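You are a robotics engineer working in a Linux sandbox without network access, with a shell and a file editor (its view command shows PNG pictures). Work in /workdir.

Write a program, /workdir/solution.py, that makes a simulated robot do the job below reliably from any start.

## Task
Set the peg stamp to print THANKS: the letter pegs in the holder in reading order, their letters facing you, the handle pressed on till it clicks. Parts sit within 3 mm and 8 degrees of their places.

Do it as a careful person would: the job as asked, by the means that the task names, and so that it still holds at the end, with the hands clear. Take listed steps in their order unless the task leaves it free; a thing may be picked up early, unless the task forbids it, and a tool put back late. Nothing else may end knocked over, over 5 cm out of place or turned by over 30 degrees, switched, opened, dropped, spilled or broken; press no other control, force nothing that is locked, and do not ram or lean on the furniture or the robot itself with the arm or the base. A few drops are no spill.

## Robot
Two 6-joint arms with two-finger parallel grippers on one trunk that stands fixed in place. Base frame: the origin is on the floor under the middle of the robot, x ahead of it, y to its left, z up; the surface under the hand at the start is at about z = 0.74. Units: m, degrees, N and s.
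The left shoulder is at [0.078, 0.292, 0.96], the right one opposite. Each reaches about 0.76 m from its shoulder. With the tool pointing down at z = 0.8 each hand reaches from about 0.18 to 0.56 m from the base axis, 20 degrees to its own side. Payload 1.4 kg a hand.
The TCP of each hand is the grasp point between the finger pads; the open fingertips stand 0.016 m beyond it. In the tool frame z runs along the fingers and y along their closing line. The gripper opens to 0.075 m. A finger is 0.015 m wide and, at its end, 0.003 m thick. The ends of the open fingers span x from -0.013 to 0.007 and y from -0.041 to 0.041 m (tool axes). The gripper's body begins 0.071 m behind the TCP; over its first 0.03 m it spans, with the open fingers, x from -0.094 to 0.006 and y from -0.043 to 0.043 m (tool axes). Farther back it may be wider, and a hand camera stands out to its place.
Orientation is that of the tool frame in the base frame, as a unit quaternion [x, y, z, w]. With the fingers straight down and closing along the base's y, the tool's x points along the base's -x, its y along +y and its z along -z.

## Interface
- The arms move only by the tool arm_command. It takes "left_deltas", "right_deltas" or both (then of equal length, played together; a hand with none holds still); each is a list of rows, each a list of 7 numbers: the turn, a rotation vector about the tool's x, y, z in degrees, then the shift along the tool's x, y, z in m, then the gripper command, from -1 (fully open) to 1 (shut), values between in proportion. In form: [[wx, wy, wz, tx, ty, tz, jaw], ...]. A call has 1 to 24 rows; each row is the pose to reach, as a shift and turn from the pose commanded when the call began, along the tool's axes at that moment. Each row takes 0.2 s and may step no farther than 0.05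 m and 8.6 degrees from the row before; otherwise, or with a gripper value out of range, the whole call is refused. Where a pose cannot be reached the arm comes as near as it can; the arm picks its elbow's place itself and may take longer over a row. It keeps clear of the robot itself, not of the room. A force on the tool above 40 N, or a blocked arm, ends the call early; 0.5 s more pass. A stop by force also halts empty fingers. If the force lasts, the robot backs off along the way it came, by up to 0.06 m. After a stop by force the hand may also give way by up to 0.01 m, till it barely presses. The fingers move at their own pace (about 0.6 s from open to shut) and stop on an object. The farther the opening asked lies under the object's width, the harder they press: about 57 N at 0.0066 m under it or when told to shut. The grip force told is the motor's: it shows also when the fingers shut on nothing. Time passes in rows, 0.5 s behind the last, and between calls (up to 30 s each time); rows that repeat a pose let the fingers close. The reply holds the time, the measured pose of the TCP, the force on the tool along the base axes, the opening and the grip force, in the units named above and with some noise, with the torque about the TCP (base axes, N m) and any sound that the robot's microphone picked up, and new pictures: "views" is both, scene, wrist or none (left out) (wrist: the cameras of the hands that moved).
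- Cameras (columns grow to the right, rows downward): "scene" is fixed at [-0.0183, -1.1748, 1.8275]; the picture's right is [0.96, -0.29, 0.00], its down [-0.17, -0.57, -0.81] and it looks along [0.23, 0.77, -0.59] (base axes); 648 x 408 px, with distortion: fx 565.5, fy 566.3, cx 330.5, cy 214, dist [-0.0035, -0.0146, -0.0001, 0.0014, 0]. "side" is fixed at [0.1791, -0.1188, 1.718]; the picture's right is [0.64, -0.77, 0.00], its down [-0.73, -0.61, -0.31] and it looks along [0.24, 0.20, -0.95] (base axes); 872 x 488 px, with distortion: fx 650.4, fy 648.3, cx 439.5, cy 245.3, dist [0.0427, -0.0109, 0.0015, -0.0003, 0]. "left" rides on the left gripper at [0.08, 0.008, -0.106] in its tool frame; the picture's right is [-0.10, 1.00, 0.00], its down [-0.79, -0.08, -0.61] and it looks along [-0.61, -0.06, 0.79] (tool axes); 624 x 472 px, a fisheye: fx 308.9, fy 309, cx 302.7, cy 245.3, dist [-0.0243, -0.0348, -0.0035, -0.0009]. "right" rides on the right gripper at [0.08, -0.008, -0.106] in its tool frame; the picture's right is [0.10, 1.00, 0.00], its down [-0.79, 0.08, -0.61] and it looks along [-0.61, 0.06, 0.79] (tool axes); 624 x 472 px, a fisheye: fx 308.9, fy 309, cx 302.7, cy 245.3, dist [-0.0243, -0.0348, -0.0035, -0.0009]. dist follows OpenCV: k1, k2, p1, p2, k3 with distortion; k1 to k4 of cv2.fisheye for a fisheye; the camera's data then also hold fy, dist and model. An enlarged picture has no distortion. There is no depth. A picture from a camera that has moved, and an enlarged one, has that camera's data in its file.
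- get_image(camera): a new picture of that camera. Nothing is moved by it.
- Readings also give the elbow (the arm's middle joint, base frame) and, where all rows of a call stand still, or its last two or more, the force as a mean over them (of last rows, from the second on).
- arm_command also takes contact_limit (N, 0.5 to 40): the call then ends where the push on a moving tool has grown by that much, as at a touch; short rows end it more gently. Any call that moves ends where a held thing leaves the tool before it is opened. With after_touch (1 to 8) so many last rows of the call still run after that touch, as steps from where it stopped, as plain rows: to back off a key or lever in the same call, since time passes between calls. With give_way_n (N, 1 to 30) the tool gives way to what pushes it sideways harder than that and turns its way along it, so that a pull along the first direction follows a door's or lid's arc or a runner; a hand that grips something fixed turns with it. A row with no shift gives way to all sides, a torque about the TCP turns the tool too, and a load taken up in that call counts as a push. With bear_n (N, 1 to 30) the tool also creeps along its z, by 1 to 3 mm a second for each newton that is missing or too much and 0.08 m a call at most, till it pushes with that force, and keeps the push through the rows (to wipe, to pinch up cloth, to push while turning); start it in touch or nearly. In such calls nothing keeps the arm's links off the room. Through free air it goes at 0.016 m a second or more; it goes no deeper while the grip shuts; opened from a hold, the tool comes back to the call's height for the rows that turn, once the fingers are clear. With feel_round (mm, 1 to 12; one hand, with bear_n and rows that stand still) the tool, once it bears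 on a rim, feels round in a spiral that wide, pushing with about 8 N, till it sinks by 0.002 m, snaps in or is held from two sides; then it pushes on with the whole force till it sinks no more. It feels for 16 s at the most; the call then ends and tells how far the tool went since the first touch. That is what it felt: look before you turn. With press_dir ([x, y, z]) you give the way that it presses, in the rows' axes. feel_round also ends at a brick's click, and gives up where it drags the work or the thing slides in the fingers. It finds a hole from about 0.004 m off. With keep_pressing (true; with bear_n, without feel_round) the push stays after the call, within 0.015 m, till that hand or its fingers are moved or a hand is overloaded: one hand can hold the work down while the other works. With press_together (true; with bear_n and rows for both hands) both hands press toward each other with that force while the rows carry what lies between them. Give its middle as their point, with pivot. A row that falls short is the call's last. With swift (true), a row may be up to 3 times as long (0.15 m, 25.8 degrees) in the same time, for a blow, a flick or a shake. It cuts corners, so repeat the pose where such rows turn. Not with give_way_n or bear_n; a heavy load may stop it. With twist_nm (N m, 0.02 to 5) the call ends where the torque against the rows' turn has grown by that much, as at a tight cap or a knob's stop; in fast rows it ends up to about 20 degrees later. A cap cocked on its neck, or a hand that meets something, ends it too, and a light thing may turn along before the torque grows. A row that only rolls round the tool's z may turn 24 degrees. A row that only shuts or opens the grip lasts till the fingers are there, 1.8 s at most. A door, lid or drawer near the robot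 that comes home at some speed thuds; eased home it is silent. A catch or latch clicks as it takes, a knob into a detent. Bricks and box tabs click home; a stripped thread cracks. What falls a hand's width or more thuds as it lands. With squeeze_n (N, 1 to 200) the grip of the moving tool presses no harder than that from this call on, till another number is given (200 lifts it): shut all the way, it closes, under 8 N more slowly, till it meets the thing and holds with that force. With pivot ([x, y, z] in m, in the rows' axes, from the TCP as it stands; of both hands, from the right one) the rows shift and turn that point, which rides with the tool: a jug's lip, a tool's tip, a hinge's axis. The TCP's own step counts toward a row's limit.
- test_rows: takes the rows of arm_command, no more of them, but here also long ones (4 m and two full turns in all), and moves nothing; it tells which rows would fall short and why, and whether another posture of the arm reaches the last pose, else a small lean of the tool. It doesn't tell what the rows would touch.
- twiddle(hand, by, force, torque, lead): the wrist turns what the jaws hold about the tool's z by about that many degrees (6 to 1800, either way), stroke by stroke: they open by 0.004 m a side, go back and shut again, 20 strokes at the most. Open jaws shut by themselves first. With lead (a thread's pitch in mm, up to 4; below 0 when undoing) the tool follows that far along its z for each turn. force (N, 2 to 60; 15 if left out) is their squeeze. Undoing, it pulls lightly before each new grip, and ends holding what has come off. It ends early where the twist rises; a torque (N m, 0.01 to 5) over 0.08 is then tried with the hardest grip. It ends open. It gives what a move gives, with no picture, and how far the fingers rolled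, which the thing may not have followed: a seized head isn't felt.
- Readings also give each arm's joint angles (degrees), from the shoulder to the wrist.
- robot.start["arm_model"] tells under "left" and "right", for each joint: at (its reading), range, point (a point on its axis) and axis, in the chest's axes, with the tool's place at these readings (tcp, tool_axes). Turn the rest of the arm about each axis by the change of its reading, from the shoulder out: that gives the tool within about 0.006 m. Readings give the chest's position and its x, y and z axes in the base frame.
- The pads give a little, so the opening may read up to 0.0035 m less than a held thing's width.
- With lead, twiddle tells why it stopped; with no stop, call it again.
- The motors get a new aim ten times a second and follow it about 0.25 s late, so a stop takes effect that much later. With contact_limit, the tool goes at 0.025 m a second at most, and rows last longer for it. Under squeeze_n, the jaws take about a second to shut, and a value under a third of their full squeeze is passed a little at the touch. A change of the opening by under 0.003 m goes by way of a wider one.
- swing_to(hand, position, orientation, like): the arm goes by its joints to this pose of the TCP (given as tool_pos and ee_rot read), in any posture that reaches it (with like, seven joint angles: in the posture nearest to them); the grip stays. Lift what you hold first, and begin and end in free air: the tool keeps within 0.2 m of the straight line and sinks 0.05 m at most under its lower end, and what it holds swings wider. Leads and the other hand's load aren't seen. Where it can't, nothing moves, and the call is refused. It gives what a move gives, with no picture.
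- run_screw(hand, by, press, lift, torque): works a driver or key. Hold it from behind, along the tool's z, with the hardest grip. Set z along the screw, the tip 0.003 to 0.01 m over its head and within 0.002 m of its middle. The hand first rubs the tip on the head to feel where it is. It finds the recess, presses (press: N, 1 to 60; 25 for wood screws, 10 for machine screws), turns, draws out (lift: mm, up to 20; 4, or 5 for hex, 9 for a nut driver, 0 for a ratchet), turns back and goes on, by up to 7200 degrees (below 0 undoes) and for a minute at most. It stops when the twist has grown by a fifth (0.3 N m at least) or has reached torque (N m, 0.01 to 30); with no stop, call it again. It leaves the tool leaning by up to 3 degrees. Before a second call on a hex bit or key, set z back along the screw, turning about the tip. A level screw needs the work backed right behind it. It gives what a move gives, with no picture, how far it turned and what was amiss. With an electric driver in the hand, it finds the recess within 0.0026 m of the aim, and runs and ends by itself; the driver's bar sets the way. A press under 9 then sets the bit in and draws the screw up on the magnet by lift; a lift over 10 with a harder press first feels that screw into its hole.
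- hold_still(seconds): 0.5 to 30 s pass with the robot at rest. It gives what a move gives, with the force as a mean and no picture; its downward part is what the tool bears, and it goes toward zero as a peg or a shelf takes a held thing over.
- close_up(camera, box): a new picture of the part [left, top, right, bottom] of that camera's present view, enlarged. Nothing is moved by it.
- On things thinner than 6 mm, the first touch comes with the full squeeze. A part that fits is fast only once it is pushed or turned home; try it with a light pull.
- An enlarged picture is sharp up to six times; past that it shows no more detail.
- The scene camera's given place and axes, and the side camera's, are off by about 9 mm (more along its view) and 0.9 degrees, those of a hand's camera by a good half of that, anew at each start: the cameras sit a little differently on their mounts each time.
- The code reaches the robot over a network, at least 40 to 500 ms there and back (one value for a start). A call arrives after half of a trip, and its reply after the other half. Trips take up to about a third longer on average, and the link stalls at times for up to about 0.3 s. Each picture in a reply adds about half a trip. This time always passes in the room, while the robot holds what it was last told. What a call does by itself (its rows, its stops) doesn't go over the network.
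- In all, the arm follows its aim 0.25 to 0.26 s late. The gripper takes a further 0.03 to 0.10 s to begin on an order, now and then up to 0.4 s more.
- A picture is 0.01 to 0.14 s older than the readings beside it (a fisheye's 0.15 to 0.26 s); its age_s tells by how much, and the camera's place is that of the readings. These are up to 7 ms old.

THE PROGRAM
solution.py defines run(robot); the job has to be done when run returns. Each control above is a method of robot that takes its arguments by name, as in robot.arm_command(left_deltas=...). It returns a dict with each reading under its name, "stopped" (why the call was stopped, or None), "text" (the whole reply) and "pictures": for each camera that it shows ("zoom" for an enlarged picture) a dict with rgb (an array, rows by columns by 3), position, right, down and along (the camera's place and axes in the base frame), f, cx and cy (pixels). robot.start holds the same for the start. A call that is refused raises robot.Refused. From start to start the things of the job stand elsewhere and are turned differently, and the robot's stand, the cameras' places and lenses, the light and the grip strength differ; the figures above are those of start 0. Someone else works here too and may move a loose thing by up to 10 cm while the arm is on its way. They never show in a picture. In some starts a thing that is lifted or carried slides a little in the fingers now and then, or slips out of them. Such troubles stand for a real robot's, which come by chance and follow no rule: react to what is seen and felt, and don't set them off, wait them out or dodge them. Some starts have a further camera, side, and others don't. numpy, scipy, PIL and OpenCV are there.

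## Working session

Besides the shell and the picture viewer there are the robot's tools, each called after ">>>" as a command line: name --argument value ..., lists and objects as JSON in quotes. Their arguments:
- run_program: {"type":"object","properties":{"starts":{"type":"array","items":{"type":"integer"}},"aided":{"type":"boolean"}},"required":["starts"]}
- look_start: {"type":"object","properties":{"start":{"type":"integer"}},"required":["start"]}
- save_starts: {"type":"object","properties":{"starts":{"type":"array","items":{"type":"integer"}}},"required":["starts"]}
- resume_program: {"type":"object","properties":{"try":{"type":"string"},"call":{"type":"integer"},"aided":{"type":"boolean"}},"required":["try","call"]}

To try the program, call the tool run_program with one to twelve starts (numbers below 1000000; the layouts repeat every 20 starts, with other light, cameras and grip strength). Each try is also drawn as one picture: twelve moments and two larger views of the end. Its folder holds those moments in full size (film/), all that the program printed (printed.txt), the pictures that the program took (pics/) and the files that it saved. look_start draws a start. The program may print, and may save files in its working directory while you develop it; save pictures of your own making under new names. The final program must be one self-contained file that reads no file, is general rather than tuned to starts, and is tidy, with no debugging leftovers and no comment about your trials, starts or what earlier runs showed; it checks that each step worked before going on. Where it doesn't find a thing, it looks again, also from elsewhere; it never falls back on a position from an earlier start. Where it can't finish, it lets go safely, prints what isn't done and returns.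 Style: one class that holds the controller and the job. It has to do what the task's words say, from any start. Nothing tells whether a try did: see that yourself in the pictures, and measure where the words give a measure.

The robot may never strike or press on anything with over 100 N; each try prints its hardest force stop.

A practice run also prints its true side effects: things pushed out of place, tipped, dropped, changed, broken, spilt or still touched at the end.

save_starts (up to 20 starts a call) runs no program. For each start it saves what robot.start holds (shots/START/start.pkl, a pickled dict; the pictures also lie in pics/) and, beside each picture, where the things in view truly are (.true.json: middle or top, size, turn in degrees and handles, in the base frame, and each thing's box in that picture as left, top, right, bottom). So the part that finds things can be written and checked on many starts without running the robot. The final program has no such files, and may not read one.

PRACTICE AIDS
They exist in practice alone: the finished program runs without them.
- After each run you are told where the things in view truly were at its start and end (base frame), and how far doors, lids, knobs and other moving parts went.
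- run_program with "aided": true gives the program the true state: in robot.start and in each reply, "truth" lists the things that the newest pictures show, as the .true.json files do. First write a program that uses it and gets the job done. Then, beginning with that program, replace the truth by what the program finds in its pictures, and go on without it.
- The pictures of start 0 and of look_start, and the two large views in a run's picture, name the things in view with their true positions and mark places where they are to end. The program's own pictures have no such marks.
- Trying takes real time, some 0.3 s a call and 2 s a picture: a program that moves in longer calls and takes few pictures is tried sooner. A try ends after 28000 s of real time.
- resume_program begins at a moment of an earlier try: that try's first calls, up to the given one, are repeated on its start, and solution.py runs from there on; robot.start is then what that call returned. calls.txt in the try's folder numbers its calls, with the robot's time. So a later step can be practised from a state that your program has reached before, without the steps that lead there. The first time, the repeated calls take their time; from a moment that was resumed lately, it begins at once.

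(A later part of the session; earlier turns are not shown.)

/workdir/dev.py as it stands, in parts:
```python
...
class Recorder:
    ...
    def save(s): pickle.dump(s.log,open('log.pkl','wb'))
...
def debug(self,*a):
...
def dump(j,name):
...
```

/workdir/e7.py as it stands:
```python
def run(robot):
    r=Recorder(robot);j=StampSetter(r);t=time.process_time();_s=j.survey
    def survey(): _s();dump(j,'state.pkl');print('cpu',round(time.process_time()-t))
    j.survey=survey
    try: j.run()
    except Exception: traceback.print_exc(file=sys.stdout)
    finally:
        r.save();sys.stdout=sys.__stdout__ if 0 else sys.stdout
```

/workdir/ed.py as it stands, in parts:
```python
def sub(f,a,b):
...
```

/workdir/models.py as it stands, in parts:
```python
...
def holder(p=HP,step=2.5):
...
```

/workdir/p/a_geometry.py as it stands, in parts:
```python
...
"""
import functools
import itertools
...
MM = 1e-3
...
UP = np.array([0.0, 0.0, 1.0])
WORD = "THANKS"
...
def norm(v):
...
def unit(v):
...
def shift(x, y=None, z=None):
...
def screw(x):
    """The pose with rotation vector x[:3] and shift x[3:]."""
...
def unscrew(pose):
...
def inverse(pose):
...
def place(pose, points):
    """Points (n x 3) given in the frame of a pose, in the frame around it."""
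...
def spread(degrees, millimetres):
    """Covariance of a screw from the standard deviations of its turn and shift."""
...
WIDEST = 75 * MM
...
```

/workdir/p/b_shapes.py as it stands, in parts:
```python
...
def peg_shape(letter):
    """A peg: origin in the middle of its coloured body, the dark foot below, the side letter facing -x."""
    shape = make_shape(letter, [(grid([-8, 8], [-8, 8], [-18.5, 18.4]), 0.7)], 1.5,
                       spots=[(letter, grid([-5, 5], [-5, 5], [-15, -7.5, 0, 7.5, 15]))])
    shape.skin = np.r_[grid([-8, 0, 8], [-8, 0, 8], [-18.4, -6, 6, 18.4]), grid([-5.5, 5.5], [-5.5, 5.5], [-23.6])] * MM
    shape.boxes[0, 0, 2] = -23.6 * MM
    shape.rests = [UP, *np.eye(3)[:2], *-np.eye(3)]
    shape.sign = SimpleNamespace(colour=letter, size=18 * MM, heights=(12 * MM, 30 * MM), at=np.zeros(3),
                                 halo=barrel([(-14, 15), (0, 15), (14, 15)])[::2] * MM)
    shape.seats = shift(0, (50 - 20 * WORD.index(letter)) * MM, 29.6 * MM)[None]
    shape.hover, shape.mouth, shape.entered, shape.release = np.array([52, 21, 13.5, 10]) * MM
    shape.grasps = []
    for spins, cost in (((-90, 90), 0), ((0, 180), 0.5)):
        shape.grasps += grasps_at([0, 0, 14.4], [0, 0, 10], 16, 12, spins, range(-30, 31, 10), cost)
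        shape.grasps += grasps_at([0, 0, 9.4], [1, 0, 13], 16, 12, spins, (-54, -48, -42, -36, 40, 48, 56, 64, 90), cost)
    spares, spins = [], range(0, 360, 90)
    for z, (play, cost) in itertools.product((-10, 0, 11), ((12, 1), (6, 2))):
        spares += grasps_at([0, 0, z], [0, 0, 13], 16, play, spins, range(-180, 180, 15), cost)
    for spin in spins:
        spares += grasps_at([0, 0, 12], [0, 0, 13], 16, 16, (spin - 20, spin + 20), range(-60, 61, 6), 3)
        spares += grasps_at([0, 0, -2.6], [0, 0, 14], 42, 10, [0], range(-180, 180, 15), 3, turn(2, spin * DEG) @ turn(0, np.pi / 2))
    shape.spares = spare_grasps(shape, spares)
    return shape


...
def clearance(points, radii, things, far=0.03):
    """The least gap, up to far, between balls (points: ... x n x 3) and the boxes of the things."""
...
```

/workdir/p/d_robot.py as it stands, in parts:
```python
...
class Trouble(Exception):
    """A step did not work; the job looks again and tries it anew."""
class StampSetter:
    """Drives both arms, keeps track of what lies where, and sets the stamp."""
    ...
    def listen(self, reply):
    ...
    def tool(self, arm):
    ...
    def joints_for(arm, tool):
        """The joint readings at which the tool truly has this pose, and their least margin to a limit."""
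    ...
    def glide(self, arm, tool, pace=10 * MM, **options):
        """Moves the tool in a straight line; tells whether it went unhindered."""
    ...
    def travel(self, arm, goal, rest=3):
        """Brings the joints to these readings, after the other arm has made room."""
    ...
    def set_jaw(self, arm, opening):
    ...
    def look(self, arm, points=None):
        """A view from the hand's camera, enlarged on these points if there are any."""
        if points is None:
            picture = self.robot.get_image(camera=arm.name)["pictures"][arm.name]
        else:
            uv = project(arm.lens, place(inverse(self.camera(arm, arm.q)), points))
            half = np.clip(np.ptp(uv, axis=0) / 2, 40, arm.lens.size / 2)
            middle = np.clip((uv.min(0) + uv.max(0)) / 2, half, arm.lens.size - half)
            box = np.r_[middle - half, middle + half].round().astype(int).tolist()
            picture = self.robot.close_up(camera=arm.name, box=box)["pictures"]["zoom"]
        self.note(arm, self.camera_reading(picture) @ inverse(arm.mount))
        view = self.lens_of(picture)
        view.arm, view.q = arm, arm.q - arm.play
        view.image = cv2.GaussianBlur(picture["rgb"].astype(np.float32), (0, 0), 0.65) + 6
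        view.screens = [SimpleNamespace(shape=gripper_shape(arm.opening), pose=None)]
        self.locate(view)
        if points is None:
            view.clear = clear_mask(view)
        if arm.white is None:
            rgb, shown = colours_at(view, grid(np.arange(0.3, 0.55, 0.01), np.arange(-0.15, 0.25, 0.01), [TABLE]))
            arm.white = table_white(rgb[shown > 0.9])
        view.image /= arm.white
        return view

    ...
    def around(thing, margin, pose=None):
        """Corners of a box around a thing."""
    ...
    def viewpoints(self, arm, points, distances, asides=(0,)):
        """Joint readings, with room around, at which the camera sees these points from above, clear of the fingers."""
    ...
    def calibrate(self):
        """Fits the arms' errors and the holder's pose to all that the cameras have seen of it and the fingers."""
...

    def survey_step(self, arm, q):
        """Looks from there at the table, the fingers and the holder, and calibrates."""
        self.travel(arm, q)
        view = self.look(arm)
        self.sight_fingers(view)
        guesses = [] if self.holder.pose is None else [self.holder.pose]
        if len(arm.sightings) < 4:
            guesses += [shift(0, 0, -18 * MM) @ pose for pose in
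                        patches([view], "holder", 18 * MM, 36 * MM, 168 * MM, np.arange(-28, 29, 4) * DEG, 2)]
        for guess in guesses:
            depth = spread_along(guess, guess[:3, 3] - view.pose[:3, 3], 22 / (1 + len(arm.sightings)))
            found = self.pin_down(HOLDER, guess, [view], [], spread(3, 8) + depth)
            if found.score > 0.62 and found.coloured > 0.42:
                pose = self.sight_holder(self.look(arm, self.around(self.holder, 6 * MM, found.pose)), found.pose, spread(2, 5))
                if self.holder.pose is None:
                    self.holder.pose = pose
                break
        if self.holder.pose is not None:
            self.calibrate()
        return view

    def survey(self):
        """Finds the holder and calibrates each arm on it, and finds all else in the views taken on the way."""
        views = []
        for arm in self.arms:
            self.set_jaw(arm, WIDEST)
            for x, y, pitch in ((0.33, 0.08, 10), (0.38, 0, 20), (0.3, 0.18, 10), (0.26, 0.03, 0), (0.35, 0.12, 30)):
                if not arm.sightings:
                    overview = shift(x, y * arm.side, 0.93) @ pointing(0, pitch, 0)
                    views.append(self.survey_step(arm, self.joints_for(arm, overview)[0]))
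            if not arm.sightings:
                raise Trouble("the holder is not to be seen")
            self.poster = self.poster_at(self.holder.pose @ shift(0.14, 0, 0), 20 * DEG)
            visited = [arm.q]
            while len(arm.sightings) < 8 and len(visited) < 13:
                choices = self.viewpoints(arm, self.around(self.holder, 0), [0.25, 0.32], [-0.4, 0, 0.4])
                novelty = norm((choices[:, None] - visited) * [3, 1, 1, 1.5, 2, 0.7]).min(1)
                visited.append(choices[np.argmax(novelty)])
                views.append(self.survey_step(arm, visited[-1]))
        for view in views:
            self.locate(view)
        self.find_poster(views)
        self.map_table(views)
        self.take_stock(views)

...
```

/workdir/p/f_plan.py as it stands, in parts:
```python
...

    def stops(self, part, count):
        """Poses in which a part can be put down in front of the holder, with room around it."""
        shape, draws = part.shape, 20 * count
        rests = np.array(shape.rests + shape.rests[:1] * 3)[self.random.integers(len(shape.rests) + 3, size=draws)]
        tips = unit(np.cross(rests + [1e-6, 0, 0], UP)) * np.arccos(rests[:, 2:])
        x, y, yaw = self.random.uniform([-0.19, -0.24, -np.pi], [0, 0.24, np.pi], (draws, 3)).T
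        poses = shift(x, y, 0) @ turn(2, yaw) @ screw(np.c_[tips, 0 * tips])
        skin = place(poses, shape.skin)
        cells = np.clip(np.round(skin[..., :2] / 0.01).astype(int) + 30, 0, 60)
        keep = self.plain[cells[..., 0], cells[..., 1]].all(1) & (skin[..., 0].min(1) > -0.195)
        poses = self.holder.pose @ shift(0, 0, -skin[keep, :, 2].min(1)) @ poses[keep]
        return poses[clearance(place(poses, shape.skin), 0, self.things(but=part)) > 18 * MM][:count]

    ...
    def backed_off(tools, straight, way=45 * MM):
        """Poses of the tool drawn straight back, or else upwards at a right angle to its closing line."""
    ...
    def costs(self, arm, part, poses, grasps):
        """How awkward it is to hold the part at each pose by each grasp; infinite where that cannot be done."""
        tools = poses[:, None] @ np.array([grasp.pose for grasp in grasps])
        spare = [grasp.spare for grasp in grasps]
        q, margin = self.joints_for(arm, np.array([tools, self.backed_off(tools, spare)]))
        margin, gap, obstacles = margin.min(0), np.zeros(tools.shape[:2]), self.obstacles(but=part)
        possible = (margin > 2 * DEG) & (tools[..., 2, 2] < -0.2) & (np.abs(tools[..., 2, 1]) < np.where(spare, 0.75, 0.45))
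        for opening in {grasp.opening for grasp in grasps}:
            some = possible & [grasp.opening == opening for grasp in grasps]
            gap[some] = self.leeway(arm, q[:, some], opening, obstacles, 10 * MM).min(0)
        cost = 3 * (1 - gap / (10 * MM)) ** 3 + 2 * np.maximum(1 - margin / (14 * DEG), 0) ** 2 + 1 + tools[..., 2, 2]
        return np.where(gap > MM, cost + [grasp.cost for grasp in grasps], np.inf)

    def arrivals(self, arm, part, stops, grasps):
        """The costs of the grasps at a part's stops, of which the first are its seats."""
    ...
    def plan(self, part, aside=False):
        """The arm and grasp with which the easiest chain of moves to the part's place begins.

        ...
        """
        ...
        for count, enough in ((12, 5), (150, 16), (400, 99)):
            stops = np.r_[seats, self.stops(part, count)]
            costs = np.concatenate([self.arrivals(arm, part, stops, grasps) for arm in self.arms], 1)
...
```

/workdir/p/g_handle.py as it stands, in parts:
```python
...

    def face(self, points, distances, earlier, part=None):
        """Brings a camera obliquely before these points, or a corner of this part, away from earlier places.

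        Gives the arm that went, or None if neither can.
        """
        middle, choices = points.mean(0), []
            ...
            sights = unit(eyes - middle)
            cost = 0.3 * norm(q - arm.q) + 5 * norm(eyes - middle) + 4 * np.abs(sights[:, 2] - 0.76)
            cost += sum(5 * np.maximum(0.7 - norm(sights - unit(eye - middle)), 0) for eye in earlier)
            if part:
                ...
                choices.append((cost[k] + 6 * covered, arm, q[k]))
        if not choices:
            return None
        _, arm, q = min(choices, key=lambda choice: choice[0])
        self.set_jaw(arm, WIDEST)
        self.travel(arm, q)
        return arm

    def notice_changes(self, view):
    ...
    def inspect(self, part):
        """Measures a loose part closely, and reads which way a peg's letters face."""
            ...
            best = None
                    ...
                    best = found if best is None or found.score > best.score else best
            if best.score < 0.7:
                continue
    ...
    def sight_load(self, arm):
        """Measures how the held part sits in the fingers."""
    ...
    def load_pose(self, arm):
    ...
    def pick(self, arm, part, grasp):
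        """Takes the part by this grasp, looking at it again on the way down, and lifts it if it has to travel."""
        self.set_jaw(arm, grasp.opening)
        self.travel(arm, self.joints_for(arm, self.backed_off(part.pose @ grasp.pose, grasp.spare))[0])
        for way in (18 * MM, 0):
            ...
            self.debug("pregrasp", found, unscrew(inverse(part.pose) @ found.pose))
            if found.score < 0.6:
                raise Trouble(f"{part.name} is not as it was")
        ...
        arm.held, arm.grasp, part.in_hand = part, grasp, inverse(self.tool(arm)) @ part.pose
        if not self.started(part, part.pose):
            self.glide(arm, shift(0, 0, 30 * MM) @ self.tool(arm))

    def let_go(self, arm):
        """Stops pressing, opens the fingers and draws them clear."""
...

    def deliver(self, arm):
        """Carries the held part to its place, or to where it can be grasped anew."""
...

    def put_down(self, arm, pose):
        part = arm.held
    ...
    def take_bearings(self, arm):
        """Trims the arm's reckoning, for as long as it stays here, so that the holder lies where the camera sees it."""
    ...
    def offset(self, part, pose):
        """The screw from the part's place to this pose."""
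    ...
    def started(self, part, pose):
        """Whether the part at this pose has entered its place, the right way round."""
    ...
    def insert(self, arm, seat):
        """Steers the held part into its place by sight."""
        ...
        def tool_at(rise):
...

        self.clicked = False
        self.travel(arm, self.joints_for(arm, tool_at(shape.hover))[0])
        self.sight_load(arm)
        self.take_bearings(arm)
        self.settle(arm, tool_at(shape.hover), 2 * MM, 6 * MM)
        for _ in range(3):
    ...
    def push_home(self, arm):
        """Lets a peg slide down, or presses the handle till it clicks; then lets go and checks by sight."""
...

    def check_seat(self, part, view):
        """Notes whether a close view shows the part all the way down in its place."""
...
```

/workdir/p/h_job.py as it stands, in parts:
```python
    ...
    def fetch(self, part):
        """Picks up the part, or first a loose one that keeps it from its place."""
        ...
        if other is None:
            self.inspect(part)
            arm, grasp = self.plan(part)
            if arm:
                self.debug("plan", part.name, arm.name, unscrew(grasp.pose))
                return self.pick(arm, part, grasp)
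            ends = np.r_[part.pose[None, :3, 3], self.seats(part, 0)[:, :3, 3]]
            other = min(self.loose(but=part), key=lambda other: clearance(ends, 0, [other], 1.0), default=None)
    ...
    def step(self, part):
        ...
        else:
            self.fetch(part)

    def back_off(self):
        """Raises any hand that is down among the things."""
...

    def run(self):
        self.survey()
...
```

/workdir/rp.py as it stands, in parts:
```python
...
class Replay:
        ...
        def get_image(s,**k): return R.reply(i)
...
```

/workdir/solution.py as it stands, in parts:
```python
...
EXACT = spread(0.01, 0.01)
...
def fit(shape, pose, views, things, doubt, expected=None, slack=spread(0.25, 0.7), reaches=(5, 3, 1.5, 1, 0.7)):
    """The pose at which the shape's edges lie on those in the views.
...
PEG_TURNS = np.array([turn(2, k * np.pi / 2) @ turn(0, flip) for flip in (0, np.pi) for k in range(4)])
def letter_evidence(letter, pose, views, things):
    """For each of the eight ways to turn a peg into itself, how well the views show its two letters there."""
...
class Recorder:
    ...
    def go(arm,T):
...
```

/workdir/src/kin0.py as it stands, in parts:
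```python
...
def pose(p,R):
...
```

```bash
cd /workdir && grep -B8 -A14 "seat N False" runs/014_start17/debug.txt | grep -v settle | cut -c1-150; python - <<'E'
from ed import sub
# --- robot
sub('d_robot.py','''        self.clicked = False

    def make_arm''','''        self.tried = []
        self.clicked = self.proofread = False

    def make_arm''')
sub('d_robot.py','''        if points is None:
            picture = self.robot.get_image(camera=arm.name)["pictures"][arm.name]
''','''        if points is None:
            reply = self.robot.get_image(camera=arm.name)
''')
sub('d_robot.py','''            picture = self.robot.close_up(camera=arm.name, box=box)["pictures"]["zoom"]
''','''            reply = self.robot.close_up(camera=arm.name, box=box)
        picture = reply["pictures"][arm.name if points is None else "zoom"]
        self.listen(reply)
''')
sub('d_robot.py','''    def survey_step(self, arm, q):
        """Looks from there at the table, the fingers and the holder, and calibrates."""
        self.travel(arm, q)
        view = self.look(arm)
''','''    def survey_step(self, arm, q, views):
        """Looks from there at the table, the fingers and the holder, and calibrates."""
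        self.travel(arm, q)
        view = self.look(arm)
        views.append(view)
''')
sub('d_robot.py','''            self.calibrate()
        return view
''','''            self.calibrate()
''')
sub('d_robot.py','views.append(self.survey_step(arm, self.joints_for(arm, overview)[0]))','self.attempt(self.survey_step, arm, self.joints_for(arm, overview)[0], views)')
sub('d_robot.py','''                choices = self.viewpoints(arm, self.around(self.holder, 0), [0.25, 0.32], [-0.4, 0, 0.4])
''','''                choices = np.r_[visited, self.viewpoints(arm, self.around(self.holder, 0), [0.25, 0.32], [-0.4, 0, 0.4])]
''')
sub('d_robot.py','views.append(self.survey_step(arm, visited[-1]))','self.attempt(self.survey_step, arm, visited[-1], views)')
# --- planning
sub('f_plan.py','''    def stops(self, part, count):
        """Poses in which a part can be put down in front of the holder, with room around it."""
        shape, draws = part.shape, 20 * count
        rests = np.array(shape.rests + shape.rests[:1] * 3)[self.random.integers(len(shape.rests) + 3, size=draws)]
        tips = unit(np.cross(rests + [1e-6, 0, 0], UP)) * np.arccos(rests[:, 2:])
''','''    def stops(self, part, count, ups):
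        """Poses in which a part can be put down in front of the holder, with one of these of its directions up."""
        shape, draws = part.shape, 20 * count
        ups = self.random.choice(ups, draws)
        tips = unit(np.cross(ups + [1e-6, 0, 0], UP)) * np.arccos(np.clip(ups[:, 2:], -1, 1))
''')
sub('f_plan.py','self.stops(part, count)]','self.stops(part, count, shape.rests)]')
sub('b_shapes.py','shape.rests = [UP, *np.eye(3)[:2], *-np.eye(3)]','shape.rests = [UP, UP, UP, *np.eye(3), *-np.eye(3)]')
sub('f_plan.py','''        return np.where(gap > MM''','''        for tool in self.tried:
            cost += 2 * (norm(tools[..., :3, 3] - tool[:3, 3]) < 15 * MM) * (tools[..., :3, 0] @ tool[:3, 0] > 0.93)
        return np.where(gap > MM''')
sub('f_plan.py','''by each grasp; infinite where that cannot be done."""''','''by each grasp; infinite where that cannot be done.

        A pose of the tool that has failed before counts as more awkward.
        """''')
# --- handling
sub('g_handle.py','''    def face(self, points, distances, earlier, part=None):
        """Brings a camera obliquely before these points, or a corner of this part, away from earlier places.

        Gives the arm that went, or None if neither can.
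        """''','''    def face(self, points, distances, earlier, part=None, side=np.zeros(3)):
        """Brings a camera obliquely before these points, away from earlier places, and gives the arm that went.

        It prefers a corner of the part and the side that are given.
        """''')
sub('g_handle.py','''4 * np.abs(sights[:, 2] - 0.76)
''','''4 * np.abs(sights[:, 2] - 0.76) - 8 * sights @ side
''')
sub('g_handle.py','''        if not choices:
            return None
        _, arm, q = min(choices, key=lambda choice: choice[0])
        self.set_jaw(arm, WIDEST)
        self.travel(arm, q)
        return arm
''','''        for _, arm, q in sorted(choices, key=lambda choice: choice[0])[:12:3]:
            self.set_jaw(arm, WIDEST)
            if self.attempt(self.travel, arm, q):
                return arm
        return None
''')
sub('g_handle.py','best.score < 0.7:','best.score < 0.62:')
sub('g_handle.py','''        self.set_jaw(arm, grasp.opening)
        self.travel(arm, self.joints_for(arm, self.backed_off(''','''        self.tried.append(part.pose @ grasp.pose)
        self.set_jaw(arm, grasp.opening)
        self.travel(arm, self.joints_for(arm, self.backed_off(''')
sub('g_handle.py','if found.score < 0.6:','if found.score < 0.52:')
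sub('g_handle.py','''        if not self.started(part, part.pose):
            self.glide(arm, shift(0, 0, 30 * MM) @ self.tool(arm))
''','''        if not self.started(part, part.pose):
            self.glide(arm, shift(0, 0, 30 * MM) @ self.tool(arm))
        self.tried.pop()
''')
s=open('p/g_handle.py').read()
i=s.index('    def deliver(');k=s.index('    def put_down(')
s=s[:i]+'''    def hold(self, arm):
        """The grasp by which the part is held now."""
        return SimpleNamespace(**{**vars(arm.grasp), "pose": inverse(arm.held.in_hand)})

    def deliver(self, arm):
        """Carries the held part to its place, or to where it can be grasped anew."""
        part = arm.held
        if self.started(part, self.load_pose(arm)):
            return self.push_home(arm)
        self.sight_load(arm)
        costs = self.arrivals(arm, part, part.stops, [self.hold(arm)])[:, 0] + part.values
        best = int(costs.argmin())
        self.debug("deliver", part.name, best, costs[best], part.stops[best][:3, 3])
        if np.isinf(costs[best]) or best < len(part.shape.seats) and costs[best] > 8:
            return self.set_aside(arm)
        self.tried.append(part.stops[best] @ inverse(part.in_hand))
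        if best < len(part.shape.seats):
            self.insert(arm, best)
        else:
            self.put_down(arm, part.stops[best])
        self.tried.pop()

    def set_aside(self, arm):
        """Puts the held part down at a free spot: on one of its faces, or else tilted as it is now."""
        part = arm.held
        for ups in (part.shape.rests, [self.load_pose(arm)[2, :3]]):
            stops = self.stops(part, 300, ups)
            costs = self.costs(arm, part, stops, [self.hold(arm)])[:, 0]
            if np.isfinite(costs).any():
                self.tried.append(stops[costs.argmin()] @ inverse(part.in_hand))
                return self.put_down(arm, stops[costs.argmin()])
        raise Trouble(f"there is no place for {part.name}")

'''+s[k:]
open('p/g_handle.py','w').write(s)
sub('g_handle.py','''        self.travel(arm, self.joints_for(arm, tool_at(shape.hover))[0])
        self.sight_load(arm)
''','''        self.travel(arm, self.joints_for(arm, tool_at(shape.hover))[0])
        if not self.sight_load(arm):
            raise Trouble(f"{part.name} cannot be made out in the fingers")
''')
s=open('p/g_handle.py').read()
i=s.index('    def check_seat(')
s=s[:i]+'''    def home(self, part):
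        """Whether the part, as last measured, is all the way down in its place and the right way round."""
        down = self.started(part, part.pose) and self.offset(part, part.pose)[5] < 2 * MM
        return down and (part.name in WORD or self.clicked)

    def check_seat(self, part, view):
        """Notes whether a close view shows the part home, and a peg's letters facing the robot."""
        seat, things = part.pose @ inverse(screw(self.offset(part, part.pose))), self.things(but=part)
        fits = [fit(part.shape, shift(0, 0, rise * MM) @ seat, [view], things, spread(2, [0.8, 0.8, 8]),
                    slack=EXACT, reaches=(3, 2, 1.5, 1, 0.7)) for rise in (0, 4, 8, 13)]
        found = max(fits, key=lambda found: found.score)
        part.pose = found.pose
        if part.name in WORD:
            evidence = letter_evidence(part.name, found.pose, [view], things)
            self.debug("   read", evidence)
            part.pose = found.pose @ PEG_TURNS[np.argmax(evidence + 0.4 * np.eye(len(evidence))[0])]
        part.seated = found.score > 0.55 and self.home(part)
        if part.seated:
            part.pose = seat
        self.debug("seat", part.name, part.seated, found, unscrew(inverse(seat) @ found.pose))

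    def read_word(self):
        """Checks all pegs once more, from the front."""
        pegs = [self.parts[letter] for letter in WORD]
        points = np.concatenate([self.around(peg, 0) for peg in pegs])
        arm = self.face(points, [0.2, 0.25], [], side=-self.holder.pose[:3, 0])
        if arm is None:
            raise Trouble("the word cannot be seen from the front")
        self.take_bearings(arm)
        view = self.look(arm, np.concatenate([self.around(peg, 8 * MM) for peg in pegs]))
        for peg in pegs:
            self.check_seat(peg, view)
        self.proofread = all(peg.seated for peg in pegs)
        if not self.proofread:
            raise Trouble("the word is not set right")

'''
open('p/g_handle.py','w').write(s)
# --- job
sub('h_job.py','''            self.inspect(part)
            arm, grasp = self.plan(part)
''','''            self.inspect(part)
            part.seated = self.home(part)
            if part.seated:
                return
            arm, grasp = self.plan(part)
''')
sub('h_job.py','''        else:
            self.fetch(part)
''','''        elif part.name == "handle" and not self.proofread:
            self.read_word()
        else:
            self.fetch(part)
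''')
s=open('p/h_job.py').read()
i=s.index('    def run(')
s=s[:i]+'''    def attempt(self, action, *arguments):
        """Tells whether an action worked; if it did not, says why and draws the hands back."""
        try:
            action(*arguments)
        except Trouble as trouble:
            self.debug(f"TROUBLE {trouble}")
            with contextlib.suppress(Trouble):
                self.back_off()
            return False
        return True

    def lower(self, arm):
        """Lowers the held part onto whatever is under it, and lets go."""
        drops = np.arange(0, 0.4, 2 * MM)
        gaps = clearance(place(shift(0, 0, -drops) @ self.load_pose(arm), arm.held.shape.skin), 0, self.things() + self.room)
        self.glide(arm, shift(0, 0, -drops[np.argmax(gaps < MM)]) @ self.tool(arm), 4 * MM, touch=True)
        self.let_go(arm)

    def finish(self):
        """Frees the hands, takes them away from the work, and tells what is not done."""
        for arm in self.arms:
            for action in (self.set_aside, self.set_aside, self.lower):
                if arm.held:
                    self.attempt(action, arm)
        for arm in self.arms * 2:
            self.attempt(self.park, arm)
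        missing = [part.name for part in self.parts.values() if not part.seated]
        print("Not done: " + ", ".join(missing) + " not in place." if missing else "The stamp is set to THANKS.")

    def run(self):
        if self.attempt(self.survey):
            for _ in range(90):
                part = next((part for part in self.parts.values() if not part.seated), None)
                if part is None or part.failures > 9:
                    break
                part.failures += not self.attempt(self.step, part)
        self.finish()
'''
open('p/h_job.py','w').write(s)
sub('a_geometry.py','import functools','import contextlib\nimport functools')
s=open('dev.py').read()
open('e7.py','w').write('''def run(robot):
    r=Recorder(robot);j=StampSetter(r);_s=j.survey
    def survey(): _s();dump(j,'state.pkl');j.debug('surveyed')
    j.survey=survey
    try: j.run()
    except Exception as e: traceback.print_exc(file=open('trace.txt','w'));print('CRASH',repr(e))
    finally: r.save()
''')
E
cat p/[a-z]_*.py dev.py e7.py > solution.py; python -c "import solution"; python -m pyflakes solution.py 2>&1 | head
```

```text
204 load score 0.82 col 0.81 seen 51 sd [0.8 0.5 0.7|0.1 0.6 0.7] [-0.1 0.7 0.2|0.2 0.1 -0.1]
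205 holder score 0.90 col 0.70 seen 172 sd [0.3 0.3 0.1|0.1 0.1 0.3] [0.2 0.1 0.0|0.0 0.1 -0.2]
207 down [0.1 0.0 0.0|-1.0 0.1 9.4] [0.4 0.4 1.5]
212 holder score 0.94 col 0.79 seen 207 sd [0.1 0.2 0.0|0.1 0.1 0.2] [-0.2 -0.1 0.0|0.3 0.0 0.5]
213 seat N False score 0.73 col 0.36 seen 62 sd [1.5 0.4 0.8|0.1 0.7 1.3] [0.2 0.3 1.2|0.3 0.2 12.5]
213 TROUBLE N is not home
216 letters N 0.9172 [ 1.02 -0.2   0.11  0.42  0.    0.    0.    0.  ]
219 letters N 0.9571 [ 3.17 -0.37  1.37  0.84  0.    0.    0.    0.  ]
219 plan N left [122.0 122.0 -10.7|-0.0 1.7 24.2]
224 pregrasp score 0.92 col 0.91 seen 33 sd [1.0 1.4 0.6|0.4 0.8 0.9] [-0.2 -0.1 -0.9|-1.2 -0.3 -1.0]
226 pregrasp score 0.91 col 0.91 seen 32 sd [1.3 1.3 0.7|0.4 0.8 0.7] [0.3 0.1 -0.2|-0.1 -0.0 0.4]
229 grip 0.0149
234 holder score 0.99 col 0.80 seen 229 sd [0.1 0.2 0.0|0.0 0.0 0.2] [-0.1 0.7 -0.2|-0.6 -0.5 -1.0]
235 seat N True score 0.92 col 0.92 seen 35 sd [0.8 1.2 0.6|0.4 0.6 0.7] [0.2 -0.1 0.1|-0.1 -0.2 -0.9]
238 letters K 0.9479 [-0.47  0.36  0.43  2.24 -0.88  0.    0.   -0.87]
238 plan K right [-122.0 122.0 10.7|-0.0 -1.7 24.2]
243 pregrasp score 0.83 col 0.87 seen 91 sd [0.4 0.2 0.5|0.1 0.3 0.6] [0.2 0.2 -1.2|-0.7 1.1 0.0]
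python3.13: No module named pyflakes
```

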